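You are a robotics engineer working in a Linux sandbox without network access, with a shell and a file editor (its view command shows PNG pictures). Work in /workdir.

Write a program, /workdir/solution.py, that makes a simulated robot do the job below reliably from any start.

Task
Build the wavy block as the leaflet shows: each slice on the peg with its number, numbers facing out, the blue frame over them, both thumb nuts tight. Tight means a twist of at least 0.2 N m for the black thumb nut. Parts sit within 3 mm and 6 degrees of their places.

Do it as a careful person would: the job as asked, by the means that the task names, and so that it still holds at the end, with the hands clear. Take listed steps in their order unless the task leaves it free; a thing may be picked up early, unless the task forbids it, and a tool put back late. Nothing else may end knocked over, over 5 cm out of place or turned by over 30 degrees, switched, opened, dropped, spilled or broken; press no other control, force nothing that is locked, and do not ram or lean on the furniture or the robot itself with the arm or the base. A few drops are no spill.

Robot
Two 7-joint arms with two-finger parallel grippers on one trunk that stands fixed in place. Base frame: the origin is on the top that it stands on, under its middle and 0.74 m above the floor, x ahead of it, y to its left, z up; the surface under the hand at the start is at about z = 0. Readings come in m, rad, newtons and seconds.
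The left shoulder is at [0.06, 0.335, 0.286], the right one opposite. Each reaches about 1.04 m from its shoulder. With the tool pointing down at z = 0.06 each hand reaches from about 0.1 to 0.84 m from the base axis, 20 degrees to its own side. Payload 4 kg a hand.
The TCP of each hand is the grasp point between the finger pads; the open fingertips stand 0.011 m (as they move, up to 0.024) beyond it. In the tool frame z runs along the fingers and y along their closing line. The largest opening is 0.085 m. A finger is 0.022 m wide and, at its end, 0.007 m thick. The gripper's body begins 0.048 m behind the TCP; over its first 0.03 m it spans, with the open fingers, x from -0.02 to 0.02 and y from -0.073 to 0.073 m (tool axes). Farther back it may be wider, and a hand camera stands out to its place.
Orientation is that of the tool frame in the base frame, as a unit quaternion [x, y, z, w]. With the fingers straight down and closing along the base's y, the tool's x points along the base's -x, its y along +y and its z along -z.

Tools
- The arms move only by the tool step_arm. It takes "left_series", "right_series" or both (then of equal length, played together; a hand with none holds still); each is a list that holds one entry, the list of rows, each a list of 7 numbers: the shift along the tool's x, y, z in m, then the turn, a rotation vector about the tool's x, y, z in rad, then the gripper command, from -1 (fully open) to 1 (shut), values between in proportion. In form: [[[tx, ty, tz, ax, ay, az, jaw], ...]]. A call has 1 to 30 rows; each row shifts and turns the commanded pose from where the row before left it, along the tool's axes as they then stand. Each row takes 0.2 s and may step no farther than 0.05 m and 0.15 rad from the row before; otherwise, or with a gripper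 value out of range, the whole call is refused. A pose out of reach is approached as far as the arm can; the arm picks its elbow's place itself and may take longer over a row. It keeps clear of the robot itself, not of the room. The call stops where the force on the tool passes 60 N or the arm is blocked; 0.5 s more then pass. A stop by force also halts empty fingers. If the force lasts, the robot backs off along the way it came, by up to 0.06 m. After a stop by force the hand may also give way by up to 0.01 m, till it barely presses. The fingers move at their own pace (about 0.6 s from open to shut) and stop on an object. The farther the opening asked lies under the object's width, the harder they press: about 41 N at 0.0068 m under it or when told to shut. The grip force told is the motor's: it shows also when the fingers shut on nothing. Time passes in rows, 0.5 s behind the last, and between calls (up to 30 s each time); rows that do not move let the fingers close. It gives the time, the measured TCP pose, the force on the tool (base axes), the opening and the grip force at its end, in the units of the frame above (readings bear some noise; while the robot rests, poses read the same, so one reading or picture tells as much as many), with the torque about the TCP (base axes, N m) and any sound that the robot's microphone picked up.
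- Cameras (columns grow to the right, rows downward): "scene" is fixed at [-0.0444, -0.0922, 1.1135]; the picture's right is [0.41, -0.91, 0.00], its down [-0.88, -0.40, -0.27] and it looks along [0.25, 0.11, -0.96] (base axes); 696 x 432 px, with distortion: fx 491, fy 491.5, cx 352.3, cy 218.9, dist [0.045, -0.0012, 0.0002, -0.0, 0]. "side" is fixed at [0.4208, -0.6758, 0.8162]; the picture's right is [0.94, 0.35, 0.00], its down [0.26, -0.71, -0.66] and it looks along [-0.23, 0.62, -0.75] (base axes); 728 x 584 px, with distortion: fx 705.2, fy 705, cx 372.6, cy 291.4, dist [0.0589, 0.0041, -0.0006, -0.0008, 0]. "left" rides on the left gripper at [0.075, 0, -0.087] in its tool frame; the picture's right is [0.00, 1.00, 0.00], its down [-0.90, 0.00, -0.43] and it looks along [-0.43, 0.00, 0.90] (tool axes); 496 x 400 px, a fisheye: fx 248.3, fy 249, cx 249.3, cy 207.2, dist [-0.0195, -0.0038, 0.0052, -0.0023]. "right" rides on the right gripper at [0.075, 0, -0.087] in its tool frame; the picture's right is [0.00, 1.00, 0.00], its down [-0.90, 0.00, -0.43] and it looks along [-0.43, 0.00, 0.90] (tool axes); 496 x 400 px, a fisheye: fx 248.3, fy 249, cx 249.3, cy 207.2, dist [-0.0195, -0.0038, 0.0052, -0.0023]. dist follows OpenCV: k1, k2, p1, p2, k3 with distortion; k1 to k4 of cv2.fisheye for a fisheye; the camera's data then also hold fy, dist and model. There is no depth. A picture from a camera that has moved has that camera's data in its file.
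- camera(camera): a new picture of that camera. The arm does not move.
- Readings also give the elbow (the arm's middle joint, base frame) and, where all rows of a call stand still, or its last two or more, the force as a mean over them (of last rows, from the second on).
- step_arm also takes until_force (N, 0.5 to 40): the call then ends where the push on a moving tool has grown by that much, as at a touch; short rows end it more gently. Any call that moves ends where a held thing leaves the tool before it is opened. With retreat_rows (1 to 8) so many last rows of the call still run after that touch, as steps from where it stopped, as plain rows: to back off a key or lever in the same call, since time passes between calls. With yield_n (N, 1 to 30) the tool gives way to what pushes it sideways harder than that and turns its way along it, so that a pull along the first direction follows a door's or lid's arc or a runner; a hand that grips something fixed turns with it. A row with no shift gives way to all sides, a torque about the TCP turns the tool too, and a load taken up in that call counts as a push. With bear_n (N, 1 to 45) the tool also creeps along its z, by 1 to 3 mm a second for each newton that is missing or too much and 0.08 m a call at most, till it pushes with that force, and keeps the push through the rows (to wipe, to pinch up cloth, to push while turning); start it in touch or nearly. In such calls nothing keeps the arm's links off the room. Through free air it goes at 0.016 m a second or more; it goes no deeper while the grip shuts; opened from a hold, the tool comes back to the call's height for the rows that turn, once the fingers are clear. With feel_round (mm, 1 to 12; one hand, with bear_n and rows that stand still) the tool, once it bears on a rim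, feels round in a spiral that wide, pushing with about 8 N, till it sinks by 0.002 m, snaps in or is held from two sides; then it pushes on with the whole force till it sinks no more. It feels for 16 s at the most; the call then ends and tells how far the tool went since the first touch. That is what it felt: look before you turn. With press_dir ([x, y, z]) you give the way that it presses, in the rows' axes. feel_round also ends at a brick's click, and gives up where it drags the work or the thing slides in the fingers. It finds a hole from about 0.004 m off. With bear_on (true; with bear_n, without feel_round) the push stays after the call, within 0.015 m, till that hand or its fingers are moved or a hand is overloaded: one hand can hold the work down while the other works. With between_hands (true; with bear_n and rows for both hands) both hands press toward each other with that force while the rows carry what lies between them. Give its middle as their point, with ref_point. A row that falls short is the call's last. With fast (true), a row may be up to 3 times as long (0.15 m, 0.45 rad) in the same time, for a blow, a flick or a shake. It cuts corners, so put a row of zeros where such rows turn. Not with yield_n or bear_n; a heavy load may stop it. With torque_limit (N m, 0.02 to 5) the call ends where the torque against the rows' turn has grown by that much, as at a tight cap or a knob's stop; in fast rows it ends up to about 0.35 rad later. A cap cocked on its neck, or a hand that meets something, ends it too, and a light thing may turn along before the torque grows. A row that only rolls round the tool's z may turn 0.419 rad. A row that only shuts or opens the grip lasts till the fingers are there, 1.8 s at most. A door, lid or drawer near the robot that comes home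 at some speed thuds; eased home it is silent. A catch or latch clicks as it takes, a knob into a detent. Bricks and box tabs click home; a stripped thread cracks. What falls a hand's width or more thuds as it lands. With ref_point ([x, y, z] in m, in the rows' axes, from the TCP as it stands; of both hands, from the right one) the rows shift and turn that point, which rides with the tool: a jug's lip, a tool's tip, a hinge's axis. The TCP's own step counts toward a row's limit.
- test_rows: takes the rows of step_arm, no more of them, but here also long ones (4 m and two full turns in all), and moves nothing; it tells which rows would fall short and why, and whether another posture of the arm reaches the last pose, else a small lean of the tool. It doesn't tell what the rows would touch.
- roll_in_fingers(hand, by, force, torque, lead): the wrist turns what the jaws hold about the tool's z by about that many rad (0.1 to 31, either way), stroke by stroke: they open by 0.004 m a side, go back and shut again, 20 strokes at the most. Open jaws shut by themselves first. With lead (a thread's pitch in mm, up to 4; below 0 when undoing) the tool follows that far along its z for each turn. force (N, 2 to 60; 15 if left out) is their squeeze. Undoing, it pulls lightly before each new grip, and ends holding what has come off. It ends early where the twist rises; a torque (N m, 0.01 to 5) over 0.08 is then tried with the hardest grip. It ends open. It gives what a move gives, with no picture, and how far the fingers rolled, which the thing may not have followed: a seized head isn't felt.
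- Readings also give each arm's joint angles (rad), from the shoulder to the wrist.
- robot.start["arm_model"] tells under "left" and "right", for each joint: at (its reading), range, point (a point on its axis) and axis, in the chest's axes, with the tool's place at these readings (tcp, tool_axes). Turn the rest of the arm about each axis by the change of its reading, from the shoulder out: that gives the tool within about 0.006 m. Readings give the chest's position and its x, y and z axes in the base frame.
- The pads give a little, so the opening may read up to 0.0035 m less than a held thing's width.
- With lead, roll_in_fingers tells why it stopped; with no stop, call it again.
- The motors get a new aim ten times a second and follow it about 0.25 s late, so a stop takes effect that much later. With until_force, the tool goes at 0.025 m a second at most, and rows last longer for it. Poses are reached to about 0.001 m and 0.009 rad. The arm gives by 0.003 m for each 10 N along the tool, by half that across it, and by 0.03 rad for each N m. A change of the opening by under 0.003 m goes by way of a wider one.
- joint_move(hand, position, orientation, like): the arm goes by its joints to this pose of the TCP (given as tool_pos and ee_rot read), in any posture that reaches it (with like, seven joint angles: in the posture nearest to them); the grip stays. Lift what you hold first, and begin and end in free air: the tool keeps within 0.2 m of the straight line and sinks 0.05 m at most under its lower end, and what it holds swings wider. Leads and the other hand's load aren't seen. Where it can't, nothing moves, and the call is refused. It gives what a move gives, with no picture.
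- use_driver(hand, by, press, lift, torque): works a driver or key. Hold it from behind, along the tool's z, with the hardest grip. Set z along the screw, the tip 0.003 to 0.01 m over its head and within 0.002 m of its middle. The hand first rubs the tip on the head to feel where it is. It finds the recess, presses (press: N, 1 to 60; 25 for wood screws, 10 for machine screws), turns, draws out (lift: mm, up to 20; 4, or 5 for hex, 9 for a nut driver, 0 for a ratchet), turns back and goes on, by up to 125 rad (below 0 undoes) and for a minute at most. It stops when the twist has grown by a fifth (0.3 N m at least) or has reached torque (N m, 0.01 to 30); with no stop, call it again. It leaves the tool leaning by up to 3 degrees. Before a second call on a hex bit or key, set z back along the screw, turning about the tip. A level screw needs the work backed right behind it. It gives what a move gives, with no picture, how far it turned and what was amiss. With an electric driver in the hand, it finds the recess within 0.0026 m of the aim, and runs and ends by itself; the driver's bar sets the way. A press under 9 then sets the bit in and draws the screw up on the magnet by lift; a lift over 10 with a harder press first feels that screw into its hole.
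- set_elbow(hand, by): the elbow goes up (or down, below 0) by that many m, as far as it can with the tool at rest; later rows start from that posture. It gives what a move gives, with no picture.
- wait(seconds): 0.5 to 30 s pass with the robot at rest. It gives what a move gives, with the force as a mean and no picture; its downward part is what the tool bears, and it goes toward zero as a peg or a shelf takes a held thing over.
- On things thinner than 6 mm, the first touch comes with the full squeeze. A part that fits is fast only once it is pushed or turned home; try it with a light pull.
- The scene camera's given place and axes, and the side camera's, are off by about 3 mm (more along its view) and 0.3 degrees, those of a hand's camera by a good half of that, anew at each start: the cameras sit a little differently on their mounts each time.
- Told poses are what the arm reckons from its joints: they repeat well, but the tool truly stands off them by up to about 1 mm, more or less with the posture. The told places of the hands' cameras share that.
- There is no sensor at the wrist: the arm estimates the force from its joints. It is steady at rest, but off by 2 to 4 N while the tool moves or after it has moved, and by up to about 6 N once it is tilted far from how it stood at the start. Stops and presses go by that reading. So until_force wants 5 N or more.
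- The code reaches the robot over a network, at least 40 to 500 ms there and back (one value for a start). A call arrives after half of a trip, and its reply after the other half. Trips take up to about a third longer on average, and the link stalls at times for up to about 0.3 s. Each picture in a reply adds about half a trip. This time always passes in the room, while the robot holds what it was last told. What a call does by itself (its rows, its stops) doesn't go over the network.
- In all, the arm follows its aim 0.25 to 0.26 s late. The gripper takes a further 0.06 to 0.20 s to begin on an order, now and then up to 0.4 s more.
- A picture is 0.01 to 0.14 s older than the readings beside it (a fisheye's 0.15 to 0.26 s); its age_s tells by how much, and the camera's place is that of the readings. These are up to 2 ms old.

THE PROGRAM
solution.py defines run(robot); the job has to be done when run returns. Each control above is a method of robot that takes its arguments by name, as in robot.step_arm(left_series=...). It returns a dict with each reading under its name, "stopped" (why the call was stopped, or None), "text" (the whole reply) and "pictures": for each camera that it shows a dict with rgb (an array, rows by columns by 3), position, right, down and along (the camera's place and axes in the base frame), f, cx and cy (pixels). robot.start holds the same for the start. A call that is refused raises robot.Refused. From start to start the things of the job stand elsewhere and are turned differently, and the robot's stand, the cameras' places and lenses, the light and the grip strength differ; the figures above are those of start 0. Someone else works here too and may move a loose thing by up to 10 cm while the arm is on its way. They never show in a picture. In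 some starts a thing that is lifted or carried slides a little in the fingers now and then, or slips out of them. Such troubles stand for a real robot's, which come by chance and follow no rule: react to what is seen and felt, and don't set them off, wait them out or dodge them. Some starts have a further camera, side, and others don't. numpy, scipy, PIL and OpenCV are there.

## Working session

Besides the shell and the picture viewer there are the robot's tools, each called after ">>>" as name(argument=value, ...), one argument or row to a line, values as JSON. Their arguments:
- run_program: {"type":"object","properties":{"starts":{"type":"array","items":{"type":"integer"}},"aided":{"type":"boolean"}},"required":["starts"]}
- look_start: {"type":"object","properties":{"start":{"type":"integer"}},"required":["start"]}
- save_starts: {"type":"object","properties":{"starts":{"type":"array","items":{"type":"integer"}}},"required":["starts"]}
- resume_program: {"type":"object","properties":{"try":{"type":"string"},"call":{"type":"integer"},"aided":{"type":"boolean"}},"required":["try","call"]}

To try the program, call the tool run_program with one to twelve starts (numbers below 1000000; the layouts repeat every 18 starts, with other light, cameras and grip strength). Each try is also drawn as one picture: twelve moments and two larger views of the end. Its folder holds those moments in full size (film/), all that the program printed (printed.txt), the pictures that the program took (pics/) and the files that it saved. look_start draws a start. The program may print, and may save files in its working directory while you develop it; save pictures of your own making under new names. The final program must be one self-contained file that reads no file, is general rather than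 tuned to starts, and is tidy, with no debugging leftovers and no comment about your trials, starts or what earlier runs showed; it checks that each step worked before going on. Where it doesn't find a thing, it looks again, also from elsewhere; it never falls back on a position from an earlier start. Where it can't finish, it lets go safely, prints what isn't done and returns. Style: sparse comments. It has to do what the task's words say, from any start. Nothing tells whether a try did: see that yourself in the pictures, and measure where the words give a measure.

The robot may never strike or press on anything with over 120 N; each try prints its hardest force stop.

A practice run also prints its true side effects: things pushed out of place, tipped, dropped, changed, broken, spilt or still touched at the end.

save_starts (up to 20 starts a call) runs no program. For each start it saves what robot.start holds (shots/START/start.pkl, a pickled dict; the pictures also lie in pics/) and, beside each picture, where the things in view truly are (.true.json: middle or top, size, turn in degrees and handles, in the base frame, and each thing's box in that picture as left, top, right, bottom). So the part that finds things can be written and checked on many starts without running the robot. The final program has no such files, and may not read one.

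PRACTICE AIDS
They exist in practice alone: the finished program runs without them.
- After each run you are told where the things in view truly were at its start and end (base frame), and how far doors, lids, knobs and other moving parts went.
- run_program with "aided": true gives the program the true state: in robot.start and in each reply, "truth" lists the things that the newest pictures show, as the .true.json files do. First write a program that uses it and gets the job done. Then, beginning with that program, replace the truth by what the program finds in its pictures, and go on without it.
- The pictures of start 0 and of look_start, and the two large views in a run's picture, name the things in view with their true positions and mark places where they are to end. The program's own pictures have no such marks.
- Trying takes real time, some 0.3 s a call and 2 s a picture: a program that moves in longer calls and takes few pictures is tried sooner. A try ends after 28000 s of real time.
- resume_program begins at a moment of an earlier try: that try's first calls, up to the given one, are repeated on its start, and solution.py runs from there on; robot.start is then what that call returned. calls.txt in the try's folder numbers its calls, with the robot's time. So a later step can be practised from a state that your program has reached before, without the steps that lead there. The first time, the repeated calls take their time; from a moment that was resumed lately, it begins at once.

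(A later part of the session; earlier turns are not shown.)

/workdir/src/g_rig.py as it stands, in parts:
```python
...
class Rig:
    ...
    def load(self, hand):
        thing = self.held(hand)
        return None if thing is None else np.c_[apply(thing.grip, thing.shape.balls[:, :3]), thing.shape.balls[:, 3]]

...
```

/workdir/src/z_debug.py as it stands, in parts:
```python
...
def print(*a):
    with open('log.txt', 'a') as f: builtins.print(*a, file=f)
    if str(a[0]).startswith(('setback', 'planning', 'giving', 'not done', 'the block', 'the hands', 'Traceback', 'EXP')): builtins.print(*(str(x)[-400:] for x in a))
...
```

View /workdir/runs/018_start36/film.png

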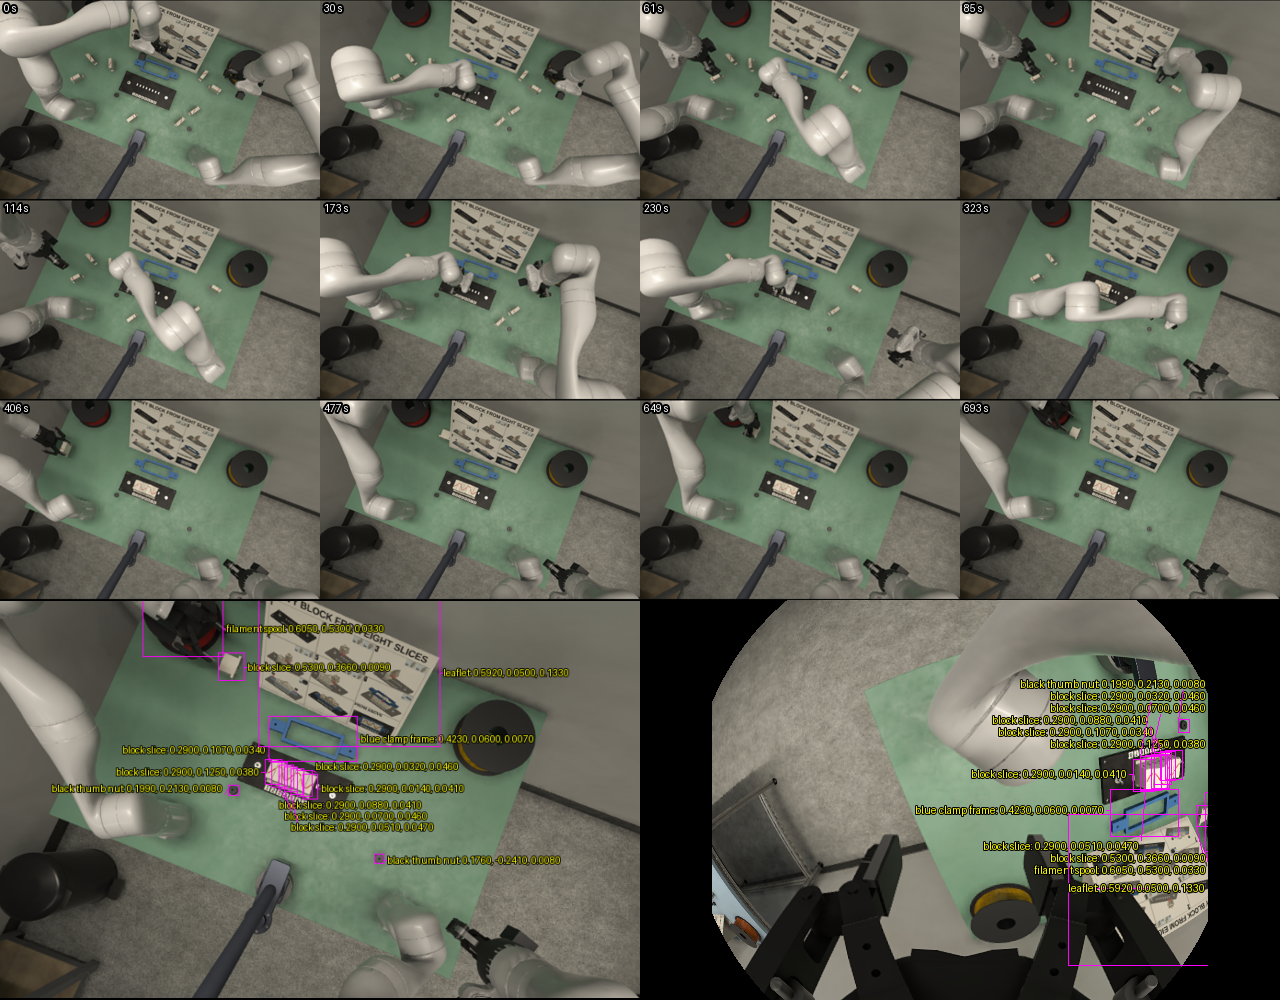

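```bash
cd /workdir; sed -n 366,545p runs/018_start36/log.txt | cut -c1-250
```

```text
PLAN slice8(0.320,0.518,90) left [0.052 0.    0.    0.    0.    0.    0.02 ] final=True goal=[ 0.2898 -0.004 ] q=[-0.6416  0.3155  0.      2.1647  0.      0.6614 -0.9292] -> [0.9729 0.4499 0.     1.8842 0.0014 0.8093 0.5994]
   #218 418.3 step_arm left  p=[0.3203, 0.5228, 0.1228] F=[0.3, 0.3, -0.6] w=0.0748 q7=-0.422  
   #219 420.6 joint_move left  p=[0.3198, 0.5226, 0.1283] F=[-0.5, 0.9, -0.8] w=0.0748 q7=-0.899  
   picture p081 left (#220) cpu=40
     follow slice8(0.320,0.521,90) moved [3.1 -0.1 -0.6 | -0.0 0.3 -0.0] there=True doubt=-2.30 support 0.65
   #221 422.6 step_arm left  p=[0.3193, 0.526, 0.076] F=[0.0, 0.4, 0.5] w=0.0748 q7=-0.906  
   picture p082 left (#222) cpu=41
     follow slice8(0.320,0.520,90) moved [-0.5 -0.3 -0.9 | -0.1 -0.0 0.1] there=True doubt=-2.30 support 0.72
   #223 425.2 step_arm left {'until_force': 10} p=[0.32, 0.525, 0.0366] F=[1.4, 1.5, 1.1] w=0.0748 q7=-0.901  
   picture p083 left (#224) cpu=41
     follow slice8(0.320,0.520,90) moved [-0.3 0.5 -0.7 | 0.0 0.0 0.2] there=True doubt=-2.30 support 0.84
   #225 427.3 step_arm left  p=[0.3204, 0.5252, 0.037] F=[0.4, 0.8, -0.4] w=0.052 q7=-0.89  
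   #226 428.6 step_arm left  p=[0.3197, 0.5253, 0.1263] F=[0.6, 1.5, -1.6] w=0.052 q7=-0.894  
   #227 431.0 joint_move left  p=[0.5052, 0.3984, 0.1517] F=[1.1, 1.5, -0.4] w=0.052 q7=-0.393  
   #228 433.6 joint_move left  p=[0.4245, 0.1099, 0.1416] F=[1.2, 1.9, -0.4] w=0.0 q7=0.204 stopped (left hand): the held thing left the tool; the commanded pose is now the measured one {'heard': 'thud'}
setback: the slice slipped out of the fingers
   #229 435.6 step_arm left  p=[0.4263, 0.1125, 0.1428] F=[0.7, 0.7, -0.2] w=0.0848 q7=0.208  
   #230 437.2 joint_move left  p=[0.4212, 0.1124, 0.2003] F=[0.4, 1.4, -0.9] w=0.0848 q7=0.222  
   picture p084 left (#231) cpu=41
     clues [(0.65, [0.542, 0.458]), (0.62, [0.539, 0.491])]
   picture p085 scene (#232) cpu=42
     clues [(0.67, [0.558, -0.327])]
   #233 449.6 joint_move left  p=[0.4214, 0.1135, 0.1996] F=[0.9, 0.9, -0.5] w=0.0848 q7=-2.7  
   picture p086 left (#234) cpu=43
     clues [(0.87, [0.548, 0.303]), (0.6, [0.526, 0.302])]
   #235 453.2 joint_move left  p=[0.5378, 0.3199, 0.1501] F=[0.7, 0.0, 0.3] w=0.0848 q7=-2.087  
   picture p087 left (#236) cpu=44
   #237 462.6 joint_move left  p=[0.4084, 0.2341, 0.2105] F=[1.3, 0.9, 0.1] w=0.0848 q7=0.679  
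   #238 465.3 joint_move left  p=[0.5515, 0.2829, 0.1501] F=[1.3, -0.5, -0.4] w=0.0848 q7=1.304  
   picture p088 left (#239) cpu=44
   #240 467.7 joint_move left  p=[0.5583, 0.3193, 0.22] F=[0.3, 1.8, -1.4] w=0.0848 q7=0.913  
   #241 473.1 joint_move left  p=[0.6089, 0.3539, 0.2002] F=[0.5, -0.7, -1.1] w=0.0848 q7=-0.632  
   picture p089 left (#242) cpu=44
LOCATED [0.5477 0.3026 0.0036] ('slice(0.518,0.300,24 LYING)', array([0.5446, 0.301 , 0.0075]), 'tilt', np.float64(90.0))
   picture p090 scene (#243) cpu=47
NO PLAN
PULL slice8(0.518,0.300,24 LYING) left tilt 0 shift [0.0495 0.0495 0.    ]
   #244 481.4 step_arm left  p=[0.6089, 0.3539, 0.2] F=[-0.3, 1.3, 0.0] w=0.0 q7=-0.635  
   #245 485.2 joint_move left  p=[0.5448, 0.3008, 0.1117] F=[2.1, 1.8, -0.7] w=0.0 q7=-1.634  
   #246 488.2 step_arm left {'until_force': 8} p=[0.5445, 0.301, 0.0533] F=[-0.1, 2.2, -0.8] w=0.0 q7=-1.627  
   #247 490.7 step_arm left {'until_force': 6} p=[0.5445, 0.3008, 0.042] F=[-0.1, 0.4, 1.3] w=0.0 q7=-1.625 stopped in row 9 (left hand): TOUCH's line, as far along as the tool got 
   #248 491.6 step_arm left  p=[0.5447, 0.3008, 0.042] F=[-0.6, 0.8, 3.1] w=0.0 q7=-1.623  
   #249 495.1 step_arm left {'until_force': 20} p=[0.5937, 0.3501, 0.0418] F=[-0.8, 0.2, 3.5] w=0.0 q7=-1.525  
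   #250 496.5 step_arm left  p=[0.5936, 0.3498, 0.1109] F=[0.4, 0.9, -2.2] w=0.0 q7=-1.522  
   #251 498.0 step_arm left  p=[0.5937, 0.35, 0.1105] F=[0.9, 1.7, -0.4] w=0.0852 q7=-1.52  
   #252 499.7 joint_move left  p=[0.5939, 0.35, 0.2001] F=[0.4, 0.2, -0.7] w=0.0852 q7=-1.517  
   picture p091 left (#253) cpu=50
     clues [(0.85, [0.583, 0.342]), (0.63, [0.582, 0.352]), (0.63, [0.565, 0.341]), (0.61, [0.592, 0.339])]
   #254 502.9 joint_move left  p=[0.5871, 0.3616, 0.1493] F=[0.2, 0.6, -0.8] w=0.0852 q7=-1.342  
   picture p092 left (#255) cpu=52
   #256 508.1 joint_move left  p=[0.5646, 0.3488, 0.1501] F=[1.1, 0.8, -0.7] w=0.0852 q7=-2.721  
   picture p093 left (#257) cpu=52
   #258 515.8 joint_move left  p=[0.5005, 0.352, 0.1668] F=[1.4, 0.2, -0.7] w=0.0852 q7=-0.538  
   #259 520.2 joint_move left  p=[0.5985, 0.3289, 0.1497] F=[0.1, 1.4, -0.9] w=0.0852 q7=0.686  
   picture p094 left (#260) cpu=52
LOCATED [0.5834 0.3422 0.0038] ('slice(0.558,0.342,78 LYING)', array([0.5849, 0.3429, 0.0075]), 'tilt', np.float64(90.0))
   picture p095 scene (#261) cpu=55
PLAN slice8(0.558,0.342,78 LYING) left [ 0.052   0.     -1.5708  0.      0.      0.      0.03  ] final=False goal=[0.53   0.3376] q=[-0.0261  0.6911  0.      1.4965  0.0013  0.9538 -0.0136] -> [-0.0563  0.622   0.      1.6302  0.      0.8893 -0.7291]
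   #262 529.0 step_arm left  p=[0.5985, 0.3289, 0.1498] F=[-0.2, 0.9, -1.6] w=0.0744 q7=0.686  
   #263 530.2 joint_move left  p=[0.6035, 0.3955, 0.1588] F=[0.5, 0.7, -0.9] w=0.0744 q7=0.576  
   #264 532.8 joint_move left  p=[0.5841, 0.3427, 0.1192] F=[0.7, 1.6, -0.1] w=0.0744 q7=0.005  
   picture p096 left (#265) cpu=59
     follow slice8(0.558,0.342,28 LYING) moved [0.6 -0.2 -0.0 | 0.0 -0.1 0.0] there=True doubt=0.60 support 0.74
     see: new [] gone ['nut(0.653,0.262,0)'] missing []
     see: new [] gone ['nut(0.653,0.262,0)'] missing []
   #266 536.3 step_arm left  p=[0.5843, 0.3425, 0.0397] F=[-0.9, 1.6, -0.3] w=0.0744 q7=0.009  
   picture p097 left (#267) cpu=61
     follow slice8(0.558,0.342,5 LYING) moved [0.9 0.2 -0.6 | -0.1 -0.2 -0.1] there=True doubt=0.60 support 0.85
   #268 537.8 step_arm left {'until_force': 10} p=[0.5839, 0.3428, 0.0271] F=[1.0, 0.4, 1.0] w=0.0744 q7=0.002  
   picture p098 left (#269) cpu=61
     follow slice8(0.557,0.341,6 LYING) moved [-0.2 -0.5 -0.8 | -0.1 -0.1 0.0] there=True doubt=0.60 support 0.87
   #270 540.0 step_arm left  p=[0.5841, 0.3427, 0.0276] F=[1.1, 1.3, 0.4] w=0.052 q7=0.003  
   #271 544.3 step_arm left {'until_force': 15} p=[0.584, 0.343, 0.1177] F=[0.8, 0.2, -2.2] w=0.052 q7=0.0  
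   #272 547.3 joint_move left  p=[0.5481, 0.3563, 0.1196] F=[1.6, 0.5, -1.0] w=0.052 q7=-0.724  
   picture p099 left (#273) cpu=61
     grip True off nominal [0.5 0.2 -1.0 | 0.4 0.1 0.5] support 0.81 fits 1
   #274 553.1 step_arm left  p=[0.5494, 0.3566, 0.0461] F=[0.9, 1.3, -0.2] w=0.052 q7=-0.726  
   picture p100 left (#275) cpu=65
     grip True off nominal [0.5 0.1 -0.9 | 0.5 -0.7 0.4] support 0.82 fits 1
   #276 554.3 step_arm left  p=[0.5494, 0.3573, 0.0383] F=[0.8, 0.5, -0.8] w=0.052 q7=-0.714  
   #277 555.8 step_arm left {'until_force': 6} p=[0.5495, 0.3571, 0.0277] F=[-0.5, 1.6, 3.4] w=0.052 q7=-0.717  
   #278 556.9 step_arm left  p=[0.5491, 0.3574, 0.0266] F=[0.3, 1.2, 0.2] w=0.0655 q7=-0.709  
   #279 558.3 step_arm left  p=[0.5487, 0.3567, 0.1166] F=[1.6, 1.2, -0.5] w=0.0655 q7=-0.71  
PLAN slice8(0.530,0.338,45 LYING) left [ 0.052   0.     -1.0472  0.      0.      0.      0.02  ] final=False goal=[0.5    0.3676] q=[-0.2293  0.9435  0.      1.1224 -0.2673  1.533  -0.4835] -> [-0.7884  0.7723  0.      2.2282  1.6548 -1.0533 -0.1625]
   #280 559.9 step_arm left  p=[0.549, 0.3569, 0.1165] F=[1.1, 1.0, 1.1] w=0.0748 q7=-0.71  
   #281 562.7 joint_move left  p=[0.5518, 0.3597, 0.1148] F=[-0.3, 1.7, 0.2] w=0.0748 q7=-0.482  
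   picture p101 left (#282) cpu=66
     follow slice8(0.530,0.338,47 LYING) moved [1.2 0.0 0.5 | -0.2 -0.3 0.0] there=True doubt=0.60 support 0.78
   #283 566.0 step_arm left  p=[0.5525, 0.3596, 0.0431] F=[0.3, 1.8, -0.2] w=0.0748 q7=-0.447  
   picture p102 left (#284) cpu=67
     follow slice8(0.530,0.338,38 LYING) moved [0.6 0.2 -0.5 | 0.0 -0.0 -0.1] there=True doubt=0.60 support 0.89
   #285 567.9 step_arm left {'until_force': 10} p=[0.5526, 0.3596, 0.0345] F=[-0.3, 1.6, 0.8] w=0.0748 q7=-0.443 stopped in row 1 (left hand): TOUCH's line, as far along as the tool got 
setback: the fingers met something over the slice
   #286 572.5 step_arm left {'until_force': 15} p=[0.552, 0.3604, 0.129] F=[-0.3, 2.3, -1.9] w=0.0748 q7=-0.49  
PLAN slice8(0.530,0.338,38 LYING) left [ 0.052   0.     -1.0472  0.      0.      0.      0.03  ] final=False goal=[0.5    0.3676] q=[-0.2344  0.9486  0.      1.1066 -0.2647  1.5382 -0.485 ] -> [-0.6369  0.9679  0.      1.4848 -0.7718  1.5122  2.6041]
   #287 573.9 joint_move left  p=[0.5553, 0.3632, 0.1151] F=[-0.7, 3.5, 0.4] w=0.0748 q7=-0.482  
   picture p103 left (#288) cpu=68
     follow slice8(0.530,0.337,37 LYING) moved [0.4 -0.1 -0.3 | 0.0 -0.1 -0.0] there=True doubt=0.60 support 0.86
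   #289 576.8 step_arm left  p=[0.5555, 0.3629, 0.041] F=[1.2, 2.0, 0.3] w=0.0748 q7=-0.445  
   picture p104 left (#290) cpu=69
     follow slice8(0.530,0.337,23 LYING) moved [-0.6 0.2 -0.1 | 0.1 0.2 -0.0] there=True doubt=0.60 support 0.84
   #291 578.7 step_arm left {'until_force': 10} p=[0.5568, 0.364, 0.0331] F=[-0.6, 2.3, 0.0] w=0.0748 q7=-0.44 stopped in row 1 (left hand): TOUCH's line, as far along as the tool got 
setback: the fingers met something over the slice
   #292 583.4 step_arm left {'until_force': 15} p=[0.5565, 0.3645, 0.1294] F=[0.6, 2.9, -1.9] w=0.0748 q7=-0.485  
PLAN slice8(0.530,0.337,23 LYING) left [ 0.052   0.     -1.0472  0.      0.      0.      0.02  ] final=False goal=[0.53   0.3676] q=[-0.2297  0.9392  0.      1.1354 -0.2678  1.519  -0.4824] -> [-0.6025  1.015   0.      1.3857 -0.7953  1.5331  2.5514]
   #293 591.4 joint_move left  p=[0.5512, 0.3594, 0.1141] F=[0.0, 3.5, 0.5] w=0.0748 q7=-0.478  
   picture p105 left (#294) cpu=76
     follow slice8(0.530,0.338,34 LYING) moved [0.8 -0.4 0.7 | -0.1 -0.2 0.0] there=True doubt=0.60 support 0.82
planning anew: no room for the hand at the slice
   picture p106 left (#295) cpu=78
PLAN slice8(0.530,0.338,34 LYING) left [ 0.052   0.     -1.0472  0.      0.      0.      0.03  ] final=False goal=[0.5    0.3376] q=[-0.2341  0.947   0.      1.1099 -0.2644  1.5331 -0.485 ] -> [-0.5913  0.9425  0.      1.555  -0.8087  1.4607  2.6162]
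   #296 599.1 joint_move left  p=[0.5559, 0.3642, 0.1153] F=[-0.2, 2.2, -2.4] w=0.0748 q7=-0.478  
   picture p107 left (#297) cpu=82
     follow slice8(0.530,0.337,34 LYING) moved [0.3 0.2 -0.5 | 0.1 -0.2 -0.0] there=True doubt=0.60 support 0.86
   #298 602.0 step_arm left  p=[0.5554, 0.3633, 0.0417] F=[0.2, 1.8, -1.3] w=0.0748 q7=-0.44  
   picture p108 left (#299) cpu=83
     follow slice8(0.530,0.337,33 LYING) moved [-0.5 -0.0 -0.3 | -0.0 0.2 0.0] there=True doubt=0.60 support 0.84
   #300 603.9 step_arm left {'until_force': 10} p=[0.5565, 0.3637, 0.0337] F=[0.6, 1.8, -0.2] w=0.0748 q7=-0.433 stopped in row 1 (left hand): TOUCH's line, as far along as the tool got 
setback: the fingers met something over the slice
   #301 608.4 step_arm left {'until_force': 15} p=[0.5557, 0.3643, 0.1296] F=[0.3, 2.3, -1.9] w=0.0748 q7=-0.483  
PLAN slice8(0.530,0.337,33 LYING) left [ 0.052   0.     -1.0472  0.      0.      0.      0.03  ] final=False goal=[0.5    0.3976] q=[-0.2333  0.9454  0.      1.1126 -0.264   1.5324 -0.4834] -> [-0.6796  0.9965  0.      1.4073 -0.7391  1.5669  2.591 ]
   #302 613.0 joint_move left  p=[0.5551, 0.3633, 0.1149] F=[-0.5, 1.7, -1.0] w=0.0748 q7=-0.476  
   picture p109 left (#303) cpu=87
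     follow slice8(0.530,0.337,36 LYING) moved [0.2 -0.3 0.2 | -0.1 -0.1 0.0] there=True doubt=0.60 support 0.87
   #304 616.3 step_arm left  p=[0.5557, 0.3632, 0.0421] F=[0.2, 1.9, -0.1] w=0.0748 q7=-0.44  
   picture p110 left (#305) cpu=89
     follow slice8(0.530,0.337,32 LYING) moved [-0.3 0.3 -0.2 | 0.1 0.1 -0.0] there=True doubt=0.60 support 0.86
   #306 618.2 step_arm left {'until_force': 10} p=[0.5561, 0.3632, 0.0339] F=[0.3, 2.6, -0.2] w=0.0748 q7=-0.435 stopped in row 1 (left hand): TOUCH's line, as far along as the tool got 
setback: the fingers met something over the slice
   #307 622.7 step_arm left {'until_force': 15} p=[0.5561, 0.3641, 0.1293] F=[-0.6, 1.8, -1.3] w=0.0748 q7=-0.485  
PLAN slice8(0.530,0.337,32 LYING) left [ 0.052   0.     -1.5708  0.      0.      0.      0.03  ] final=False goal=[0.53   0.3376] q=[-0.0532  0.6189  0.      1.644   0.0056  0.8708 -0.7386] -> [-0.0748  0.589   0.      1.6962  0.      0.8564 -1.496 ]
   #308 630.2 joint_move left  p=[0.5481, 0.3559, 0.118] F=[1.2, -0.3, -0.1] w=0.0748 q7=-0.723  
   picture p111 left (#309) cpu=93
     follow slice8(0.531,0.339,34 LYING) moved [0.5 0.0 2.2 | -0.2 -0.1 0.0] there=True doubt=0.60 support 0.79
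   #310 633.4 step_arm left  p=[0.5489, 0.3573, 0.0392] F=[0.2, 2.0, 1.2] w=0.0748 q7=-0.716  
   picture p112 left (#311) cpu=95
     follow slice8(0.531,0.339,35 LYING) moved [0.3 0.0 -0.6 | 0.1 -0.1 -0.0] there=True doubt=0.60 support 0.86
   #312 634.9 step_arm left {'until_force': 10} p=[0.5488, 0.357, 0.027] F=[0.2, 1.4, -0.4] w=0.0748 q7=-0.716  
   picture p113 left (#313) cpu=95
     follow slice8(0.531,0.338,31 LYING) moved [-0.2 -0.1 -0.1 | 0.0 0.1 -0.0] there=True doubt=0.60 support 0.84
   #314 637.2 step_arm left  p=[0.549, 0.3571, 0.0274] F=[0.4, 1.0, -0.3] w=0.052 q7=-0.716  
   #315 641.6 step_arm left {'until_force': 15} p=[0.5487, 0.3567, 0.1182] F=[-0.3, 1.4, -2.1] w=0.052 q7=-0.717  
   #316 644.6 joint_move left  p=[0.5297, 0.364, 0.1204] F=[0.2, 1.7, -1.2] w=0.052 q7=-1.464  
   picture p114 left (#317) cpu=95
     grip True off nominal [0.2 -0.3 -0.6 | -0.2 0.7 -0.2] support 0.81 fits 1
   #318 647.6 step_arm left  p=[0.5295, 0.3645, 0.0458] F=[0.0, 2.3, 0.0] w=0.052 q7=-1.478  
   picture p115 left (#319) cpu=96
     grip True off nominal [0.3 -0.2 -0.8 | -0.1 0.7 -0.3] support 0.81 fits 1
   #320 648.9 step_arm left  p=[0.5301, 0.3652, 0.0386] F=[0.1, 2.0, 0.0] w=0.052 q7=-1.478  
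   #321 650.4 step_arm left {'until_force': 6} p=[0.5305, 0.3649, 0.0277] F=[-0.2, 2.0, 3.2] w=0.052 q7=-1.475  
   #322 651.5 step_arm left  p=[0.5297, 0.3649, 0.0267] F=[0.6, 1.1, -0.1] w=0.0655 q7=-1.473  
   #323 652.8 step_arm left  p=[0.5296, 0.3649, 0.1175] F=[0.6, 1.7, -1.1] w=0.0655 q7=-1.47  
PLAN slice8(0.530,0.338,90 LYING) left [ 0.052   0.     -0.7854  0.     -0.      0.      0.02  ] final=False goal=[0.47   0.3376] q=[-0.5068  0.8612  0.      1.5154 -0.6978  1.2949 -0.6807] -> [-0.5353  0.7511  0.      1.7462 -0.7062  1.2146  2.5578]
   #324 654.6 step_arm left  p=[0.53, 0.3651, 0.1168] F=[0.1, 1.9, -1.4] w=0.0748 q7=-1.468  
   #325 657.7 joint_move left  p=[0.5342, 0.3475, 0.1332] F=[1.3, 0.8, 2.1] w=0.0748 q7=-0.717  
   #326 658.7 joint_move left  p=[0.5305, 0.3708, 0.1146] F=[1.0, 0.2, 1.2] w=0.0748 q7=-0.674  
   picture p116 left (#327) cpu=97
     follow slice8(0.530,0.337,94 LYING) moved [1.3 -0.4 -0.5 | 0.2 -0.3 0.0] there=True doubt=0.60 support 0.86
   #328 661.3 step_arm left  p=[0.5329, 0.3707, 0.0555] F=[-4.9, -5.3, 30.0] w=0.0748 q7=-0.625  
setback: the fingers met something over the slice
   #329 665.0 step_arm left {'until_force': 15} p=[0.5306, 0.377, 0.1164] F=[0.2, 1.5, 0.5] w=0.0748 q7=-0.674  
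PLAN slice8(0.530,0.337,94 LYING) left [ 0.052   0.     -0.7854  0.     -0.      0.      0.03  ] final=False goal=[0.56   0.3676] q=[-0.5163  0.8693  0.      1.4966 -0.685   1.3055 -0.6814] -> [-0.5485  0.6201  0.      2.0351 -1.3095  0.7916  2.449 ]
   #330 666.6 joint_move left  p=[0.5307, 0.3786, 0.1128] F=[0.0, 1.3, 0.5] w=0.0748 q7=-0.668  
   picture p117 left (#331) cpu=99
     follow slice8(0.530,0.337,85 LYING) moved [0.1 0.1 -0.4 | 0.1 0.1 -0.0] there=True doubt=0.60 support 0.89
   #332 669.1 step_arm left  p=[0.5338, 0.379, 0.056] F=[-5.1, -2.0, 30.7] w=0.0748 q7=-0.625  
setback: the fingers met something over the slice
   #333 672.8 step_arm left {'until_force': 15} p=[0.5309, 0.3847, 0.1162] F=[0.2, 1.3, 0.0] w=0.0748 q7=-0.67  
PLAN slice8(0.530,0.337,85 LYING) left [ 0.052   0.     -0.7854  3.1416 -0.      0.      0.02  ] final=False goal=[0.5    0.3676] q=[-0.5025  0.8635  0.      1.513  -0.6952  1.2931  2.4612] -> [-0.6405  0.5848  0.      2.2017 -1.3595  0.7975 -0.5015]
   #334 683.1 joint_move left  p=[0.5418, 0.3398, 0.1219] F=[0.4, 1.6, 1.1] w=0.0748 q7=2.4  
   #335 684.3 joint_move left  p=[0.53, 0.3696, 0.1129] F=[0.6, 0.7, 1.4] w=0.0748 q7=2.447  
   picture p118 left (#336) cpu=100
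     follow slice8(0.530,0.339,91 LYING) moved [0.2 -0.1 1.8 | -0.3 0.0 0.0] there=True doubt=0.60 support 0.65
   #337 687.1 step_arm left  p=[0.5307, 0.3716, 0.0425] F=[-0.2, 1.3, 4.6] w=0.0748 q7=2.525  
   picture p119 left (#338) cpu=102
     follow slice8(0.530,0.339,86 LYING) moved [0.9 0.2 0.0 | 0.4 -0.1 -0.0] there=True doubt=0.60 support 0.79
   #339 688.8 step_arm left {'until_force': 10} p=[0.53, 0.3722, 0.0415] F=[0.0, 2.7, 3.8] w=0.0748 q7=2.534 stopped in row 1 (left hand): TOUCH's line, as far along as the tool got 
setback: the fingers met something over the slice
giving up: too many setbacks
   #340 693.0 step_arm left {'until_force': 15} p=[0.5298, 0.3733, 0.1304] F=[0.1, 1.9, -1.3] w=0.0748 q7=2.421  
```

```bash
cd /workdir; cat dev.py cases.py; cat > t38.py <<'EOF'
import pickle, numpy as np, cv2
from scipy import ndimage
ims=[]
for run,st,k in ((18,36,95),(18,36,116),(18,30,12),(18,37,12)):
    rec=pickle.load(open(f'runs/{run:03d}_start{st}/p{k:03d}.pkl','rb'))
    b=rec['bare']; c=ndimage.binary_closing(b,np.ones((7,7)))
    im=np.zeros(b.shape+(3,),np.uint8); im[c]=(90,90,160); im[b]=(80,200,80)
    im=im[70:125,35:125][::-1,::-1]
    ims.append(cv2.resize(im,None,fx=7,fy=7,interpolation=cv2.INTER_NEAREST)); print(rec['table'])
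cv2.imwrite('v/a.png',np.vstack([np.hstack(ims[:2]),np.hstack(ims[2:])]))
EOF
python3 t38.py
```

```text
import pickle,glob,json,sys,os,time
for f in sorted(glob.glob('/workdir/src/[a-y]_*.py')): exec(compile(open(f).read(),f,'exec'))
from mont import mont,nat
np.set_printoptions(precision=4,suppress=True,linewidth=170)
def virt(v,target,half,n=300,up=Z):
    a=unit(np.array(target)-v.eye); d=np.linalg.norm(np.array(target)-v.eye)
    r=unit(np.cross(a,up)); dn=np.cross(a,r); g=np.linspace(-half,half,n)
    P=np.array(target)+g[None,:,None]*r+g[:,None,None]*dn
    uv=v.project(P).astype(np.float32)
    im=cv2.remap(v.rgb,uv[...,0],uv[...,1],cv2.INTER_CUBIC)[:,:,::-1]
    def proj(Q):
        Q=np.asarray(Q,float)-v.eye; Q=Q*d/(Q@a)[...,None]
        return (np.stack([Q@r,Q@dn],-1)+half)/(2*half)*(n-1)
    return np.ascontiguousarray((255*(im/255.)**0.8).astype(np.uint8)),proj
def truth(st):
    T={}
    for p in glob.glob(f'/workdir/shots/{st}/pics/*.true.json'):
        for t in json.load(open(p))['things']: T[(t['name'],tuple(t['centre']))]=t
    return list(T.values())
def loadp(f):
    r=pickle.load(open(f,'rb')); p=Picture(r['data'],r['balls'],r['hand']); p.T=r['T']; p.rec=r; p.name=f.split('/')[-1][:-4]
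    return p
def run_dir(n): return glob.glob(f'/workdir/runs/{int(n):03d}_*')[0]
def pics(n,*ks): 
    fs=sorted(glob.glob(run_dir(n)+'/p*.pkl')) if not ks else [run_dir(n)+f'/p{k:03d}.pkl' for k in ks]
    return [loadp(f) for f in fs]
def overlay(v,items,target=None,half=0.05,n=400,reach=2,up=Z):
    if target is not None: im,proj=virt(v,target,half,n,up)
    else:
        S=n/v.width; im=cv2.resize((255*(v.rgb[:,:,::-1]/255.)**0.7).astype(np.uint8),None,fx=S,fy=S,interpolation=cv2.INTER_CUBIC); proj=lambda Q:(v.project(Q)+.5)*S-.5
    for shape,T in items:
        e=v.edges(shape,T,reach,[o for o in items if o[1] is not T])
        if not len(e.index): continue
        for u,f,o in zip(proj(apply(T,e.points)),e.found,e.offset):
            cv2.circle(im,tuple(np.int32(np.round(u))),1,(0,255,0) if f>0.3 and abs(o)<0.7 else (0,0,255),-1)
    return im
SH={'plate':PLATE,'leaflet':LEAFLET,'frame':FRAME,'nut':NUT}
def things_of(rec):
    out=[]
    for d in rec['things']:
        t=Thing(d['kind'],SLICES[d['shape']] if d['kind']=='slice' else SH[d['kind']],d['T'])
        t.number,t.hand,t.grip,t.home,t.blur,t.votes=d['number'],d['hand'],d['grip'],d['home'],d['blur'],d['votes']
        t.hold=d['hold'] and Grasp(*(*d['hold'],np.eye(4))[:6]); out.append(t)
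    return out
def P(run,st,k):
    p=loadp(f'/workdir/runs/{int(run):03d}_start{st}/p{k:03d}.pkl'); p.things=things_of(p.rec); p.held=next((t for t in p.things if t.hand),None); return p
def ov(p,n=640,kinds=('slice','frame','nut','plate')):
    return overlay(p,[(t.shape,t.T) for t in p.things if t.kind in kinds],n=n)
def mm(T):
    v=untwist(T); return f'[{v[0]*1e3:.1f} {v[1]*1e3:.1f} {v[2]*1e3:.1f} | {np.degrees(v[3]):.1f} {np.degrees(v[4]):.1f} {np.degrees(v[5]):.1f}]'
from t32 import *
def from_rec(run,st,k=None):
    if k is None: k=int(sorted(glob.glob(f'runs/{run:03d}_start{st}/p*.pkl'))[-1][-7:-4])
    p=P(run,st,k); sc=Scene(); sc.things=p.things; sc.table=p.rec['table']; sc.bare=p.rec['bare']
    rig=Rig(R(st%18),sc); rig.state.update(p.rec['state']); rig.mount=p.rec['mount']
    return sc,rig,Planner(rig)
def hard():
    for st in (1,4,5):
        sc,rig,pl=from_rec(13,st); yield f'13_{st}',sc,rig,pl,[t for t in sc.things if t.astray][0]
    L=located()
    for d in D:
        if (d[0],d[2]) in ((2,61),(3,50),(7,52)):
            sc,rig,pl=from_rec(12,d[0],d[2]); t=Thing('slice',SLICES[d[5]],L[d]); t.number=d[5]; sc.things.append(t); yield f'12_{d[0]}',sc,rig,pl,t
if __name__=='__main__':
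  for name,sc,rig,pl,t in hard():
    print(name,t.middle,t.number)
    hs=carrying_grasps(t,t.T)
    for h in hs:
        tool=t.T@h.pose; b=hand_balls(h.opening); pts=apply(tool,b[:,:3])
        st=(stand_distance(pts)-SELF_MARGIN-b[:,3]); rm=rig.room_distance(pts,[t])-b[:,3]
        who=min((o for o in sc.things if o is not t),key=lambda o:(box_distance(pts,o.T,o.shape.hull)-b[:,3]).min())
        print(f'   w={h.width} lean={np.degrees(h.name[2]):.0f} cam={h.name[3]:.1f} tilt={np.degrees(np.arccos(-tool[2,2])):.0f} stand {st.min()*1000:.0f}@{st.argmin()} room {rm.min()*1000:.0f}@{rm.argmin()} {who.kind}',[round(pl.reach(hand,t,t.T,h)[1],1) for hand in HANDS])
[[-0.04416102 -0.53238475]
 [ 0.73733281  0.65971051]]
[[-0.04416102 -0.53238475]
 [ 0.7389366   0.65971051]]
[[-0.03685478 -0.730969  ]
 [ 0.73935516  0.44510063]]
[[-0.04380217 -0.72847538]
 [ 0.7317628   0.45533449]]
```

```bash
cd /workdir; n=$(grep -n "setback: the slice does not go" runs/018_start32/log.txt | cut -d: -f1); sed -n "$((n-95)),$((n+12))p" runs/018_start32/log.txt | cut -c1-220
```

```text
     follow slice1(0.382,-0.168,-136) moved [-1.0 0.2 0.4 | 0.1 -0.0 -0.4] there=True doubt=-2.59 support 0.52
   #45 116.4 step_arm left {'until_force': 10} p=[0.3777, -0.1712, 0.0379] F=[0.6, -3.2, -2.1] w=0.0744 q7=1.342  
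   picture p021 left (#46) cpu=31
     follow slice1(0.382,-0.168,-136) moved [0.0 -0.4 -0.1 | 0.0 0.2 -0.1] there=True doubt=-2.59 support 0.76
   #47 118.4 step_arm left  p=[0.3779, -0.1714, 0.0386] F=[-0.1, -2.7, -1.5] w=0.052 q7=1.342  
   #48 119.6 step_arm left  p=[0.3782, -0.1705, 0.128] F=[1.6, -1.3, -0.7] w=0.052 q7=1.339  
   #49 122.9 joint_move left  p=[0.2402, 0.0696, 0.1395] F=[-0.1, -2.6, -2.6] w=0.052 q7=0.62  
   picture p022 left (#50) cpu=31
     grip True off nominal [-1.1 -0.2 -2.4 | -0.3 -1.4 0.1] support 0.74 fits 1
     plate [-0.2 -0.7 -0.5 | -0.0 0.0 -0.0] support 0.88
     error [0.2 -0.4 89.2 | -0.0 -1.2 -0.1]
   #51 124.0 step_arm left  p=[0.2408, 0.0648, 0.1304] F=[-1.5, -1.9, -1.0] w=0.052 q7=0.571  
   #52 127.3 step_arm left {'until_force': 10} p=[0.2402, 0.0669, 0.063] F=[-0.5, -3.4, -1.8] w=0.052 q7=0.555  
   picture p023 left (#53) cpu=31
     grip True off nominal [-1.2 -0.2 -2.5 | -0.3 -1.6 0.1] support 0.14 fits 27
     plate [-0.4 -0.6 -0.6 | 0.0 -0.0 -0.0] support 0.84
     error [2.3 -0.1 12.8 | -0.3 -0.2 0.3]
   #54 128.9 step_arm left  p=[0.2405, 0.0679, 0.062] F=[-1.1, -3.0, -0.9] w=0.052 q7=0.548  
   picture p024 left (#55) cpu=32
     grip True off nominal [-0.8 -0.1 -1.7 | 0.3 -0.9 -0.2] support 0.73 fits 1
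     plate [-0.0 -0.9 -0.2 | 0.0 0.0 -0.0] support 0.85
     error [1.3 0.6 12.1 | 0.7 0.7 -0.5]
   #56 129.9 step_arm left  p=[0.2404, 0.0703, 0.0604] F=[-0.8, -1.9, -1.0] w=0.052 q7=0.572  
   picture p025 left (#57) cpu=32
     grip True off nominal [-0.6 -0.1 -1.5 | 0.4 -1.0 -0.3] support 0.74 fits 1
     plate [-0.0 -0.7 -0.1 | 0.0 -0.0 0.0] support 0.86
     error [-0.4 -0.4 10.6 | -0.1 0.0 -0.0]
   #58 131.0 step_arm left  p=[0.2404, 0.0701, 0.0604] F=[-0.9, -1.9, -0.8] w=0.052 q7=0.572  
   #59 132.9 step_arm left {'until_force': 9} p=[0.2402, 0.0696, 0.0509] F=[-1.1, -2.3, -0.2] w=0.052 q7=0.56 stopped in row 5 (left hand): TOUCH's line, as far along as the tool got 
   picture p026 left (#60) cpu=32
     grip True off nominal [0.1 -0.6 0.6 | 0.8 1.9 -0.4] support 0.72 fits 16
     plate [-0.0 -0.2 0.2 | 0.1 -0.0 0.0] support 0.84
     error [0.7 -0.9 3.0 | 0.7 2.9 -0.2]
   #61 134.2 step_arm left  p=[0.2407, 0.0698, 0.0598] F=[0.4, -3.4, -0.9] w=0.052 q7=0.574  
   picture p027 left (#62) cpu=32
     grip True off nominal [0.7 -0.9 1.5 | 0.9 2.1 -0.5] support 0.74 fits 1
     plate [0.1 -0.3 -0.1 | 0.0 -0.0 0.0] support 0.86
     error [1.4 -1.1 12.8 | 0.4 2.7 -0.3]
   #63 135.2 step_arm left  p=[0.2411, 0.0718, 0.0578] F=[-0.2, -3.4, -0.6] w=0.052 q7=0.625  
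   picture p028 left (#64) cpu=32
     grip True off nominal [0.7 -1.0 1.5 | 0.5 2.1 -0.3] support 0.77 fits 1
     plate [-0.0 -0.4 -0.0 | 0.0 0.0 0.0] support 0.85
     error [1.4 -0.7 10.6 | -0.2 -0.0 0.2]
   #65 136.3 step_arm left  p=[0.2413, 0.0721, 0.0578] F=[-3.0, -6.1, -0.3] w=0.052 q7=0.637  
   picture p029 left (#66) cpu=33
     grip True off nominal [0.8 -1.1 1.5 | 0.5 2.1 -0.3] support 0.75 fits 1
     plate [0.0 -0.2 0.1 | 0.1 -0.0 -0.0] support 0.84
     error [1.2 -0.7 10.7 | -0.4 -0.2 0.0]
   #67 137.3 step_arm left  p=[0.241, 0.0722, 0.0578] F=[-4.2, -8.9, -0.8] w=0.052 q7=0.63  
   #68 138.9 step_arm left {'until_force': 9} p=[0.2409, 0.0716, 0.0514] F=[-0.7, -2.4, 0.2] w=0.052 q7=0.618 stopped in row 5 (left hand): TOUCH's line, as far along as the tool got 
   #69 156.1 step_arm left {'bear_n': 12, 'feel_round': 3} p=[0.2401, 0.0701, 0.0507] F=[-0.7, -0.1, 7.3] w=0.052 q7=0.565  {'the left tool went since the first touch': [-0.0004, -0.0017, -0.0004]}
   picture p030 left (#70) cpu=33
     grip True off nominal [0.6 -0.9 1.2 | 0.5 1.9 -0.3] support 0.73 fits 1
     plate [-0.0 -0.6 0.3 | 0.0 -0.1 -0.1] support 0.84
     error [1.7 -1.1 3.4 | 0.5 2.0 -0.8]
   #71 157.2 step_arm left  p=[0.2405, 0.0699, 0.0549] F=[1.3, -0.4, -2.4] w=0.052 q7=0.576  
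   picture p031 left (#72) cpu=33
     grip True off nominal [0.7 -1.0 1.5 | 0.4 2.0 -0.3] support 0.76 fits 1
     plate [0.0 -0.6 0.1 | 0.0 -0.0 -0.1] support 0.85
     error [1.7 -1.4 7.6 | 0.0 2.0 -0.8]
   #73 158.2 step_arm left  p=[0.2415, 0.0717, 0.059] F=[-2.6, -1.0, -2.1] w=0.052 q7=0.606  
   picture p032 left (#74) cpu=33
     grip True off nominal [0.8 -1.1 1.6 | 0.5 2.2 -0.3] support 0.76 fits 1
     plate [-0.2 -0.0 0.2 | 0.1 0.0 0.0] support 0.85
     error [1.7 -0.5 12.0 | 0.1 -0.0 0.0]
   #75 159.6 step_arm left  p=[0.2418, 0.0721, 0.0591] F=[-3.9, -1.4, 0.2] w=0.052 q7=0.614  
   picture p033 left (#76) cpu=33
     grip True off nominal [0.8 -1.1 1.5 | 0.4 2.1 -0.3] support 0.75 fits 1
     plate [0.2 -0.5 0.1 | -0.0 -0.1 0.0] support 0.85
     error [1.3 -0.1 12.1 | -0.1 -0.2 0.1]
   #77 160.6 step_arm left  p=[0.2417, 0.0726, 0.059] F=[-4.8, -3.1, 2.6] w=0.052 q7=0.618  
   #78 161.8 step_arm left {'until_force': 9} p=[0.242, 0.0727, 0.0594] F=[-1.8, -2.8, -0.3] w=0.052 q7=0.621 stopped in row 3 (left hand): TOUCH's line, as far along as the tool got 
   #79 166.5 step_arm left {'bear_n': 12, 'feel_round': 3} p=[0.2396, 0.0712, 0.0507] F=[-1.6, -3.0, 0.4] w=0.052 q7=0.567 stopped in row 2 (left hand): it sank and bears again, or is held from two sides; the commanded p
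   picture p034 left (#80) cpu=33
     grip True off nominal [0.6 -1.0 1.5 | 0.5 2.0 -0.3] support 0.75 fits 1
     plate [0.1 -0.2 0.2 | 0.1 0.0 0.0] support 0.84
     error [1.2 -1.3 3.7 | 0.8 0.8 -0.4]
   #81 167.5 step_arm left  p=[0.2397, 0.0715, 0.0587] F=[-0.4, -1.5, -2.9] w=0.052 q7=0.567  
   picture p035 left (#82) cpu=33
     grip True off nominal [0.7 -1.0 1.4 | 0.5 2.0 -0.3] support 0.73 fits 1
     plate [0.2 -0.3 0.1 | 0.0 0.0 0.0] support 0.87
     error [0.9 -1.5 11.4 | 0.9 0.8 -0.4]
   #83 168.5 step_arm left  p=[0.2413, 0.0718, 0.0588] F=[-3.2, -0.8, -0.1] w=0.052 q7=0.597  
   picture p036 left (#84) cpu=33
     grip True off nominal [0.7 -1.0 1.4 | 0.5 2.1 -0.3] support 0.74 fits 1
     plate [0.0 -0.3 -0.0 | 0.0 -0.0 0.0] support 0.86
     error [1.1 -0.4 11.7 | -0.1 0.3 0.1]
   #85 169.6 step_arm left  p=[0.2416, 0.0726, 0.059] F=[-5.0, -2.6, 1.6] w=0.052 q7=0.616  
   #86 170.7 step_arm left {'until_force': 9} p=[0.2411, 0.0722, 0.0587] F=[-3.3, -3.1, -0.8] w=0.052 q7=0.613 stopped in row 3 (left hand): TOUCH's line, as far along as the tool got 
   #87 189.2 step_arm left {'bear_n': 12, 'feel_round': 3} p=[0.2392, 0.0712, 0.0512] F=[3.4, -3.1, 5.6] w=0.052 q7=0.538  {'the left tool went since the first touch': [-0.0017, -0.0007, -0.0002]}
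   picture p037 left (#88) cpu=33
     grip True off nominal [0.6 -1.0 1.6 | 0.6 2.3 -0.3] support 0.76 fits 1
     plate [0.1 -0.4 0.1 | 0.0 -0.0 0.0] support 0.84
     error [1.8 -1.3 4.2 | 1.7 0.3 -0.1]
   #89 190.2 step_arm left  p=[0.2389, 0.0716, 0.0554] F=[2.9, -3.4, -3.5] w=0.052 q7=0.531  
setback: the slice does not go onto its place
   #90 193.8 step_arm left {'until_force': 15} p=[0.2344, 0.072, 0.1302] F=[-0.4, -1.8, -1.3] w=0.052 q7=0.56  
   #91 197.4 joint_move left  p=[0.3791, -0.1702, 0.1263] F=[0.4, -0.5, 0.4] w=0.052 q7=1.372  
   picture p038 left (#92) cpu=34
     grip True off nominal [0.6 -0.9 1.1 | 0.5 1.8 -0.3] support 0.74 fits 1
   #93 199.3 step_arm left  p=[0.3782, -0.1693, 0.0522] F=[-1.3, -2.7, -0.6] w=0.052 q7=1.363  
   picture p039 left (#94) cpu=34
     grip True off nominal [0.5 -1.0 1.1 | 0.4 1.9 -0.2] support 0.78 fits 1
   #95 200.3 step_arm left  p=[0.3789, -0.1705, 0.0455] F=[-0.5, -2.5, -2.6] w=0.052 q7=1.363  
   #96 201.9 step_arm left {'until_force': 6} p=[0.3784, -0.1699, 0.0388] F=[-2.1, -3.2, 0.1] w=0.052 q7=1.358 stopped in row 4 (left hand): TOUCH's line, as far along as the tool got 
   #97 203.1 step_arm left  p=[0.3784, -0.1699, 0.0388] F=[-2.2, -3.2, -0.7] w=0.066 q7=1.358  
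   #98 204.5 step_arm left  p=[0.3793, -0.1697, 0.1286] F=[-2.5, -1.4, -0.9] w=0.0655 q7=1.349  
PLAN slice1(0.380,-0.166,-135) left [0.052 0.    0.    0.    0.    0.    0.02 ] final=True goal=[0.2403 0.0747] q=[1.0047 0.8211 0.     1.1937 0.     1.1268 1.3515] -> [ 0.9581  0.2797  0.      2.1658 -0.0047  0.6991  0.
```

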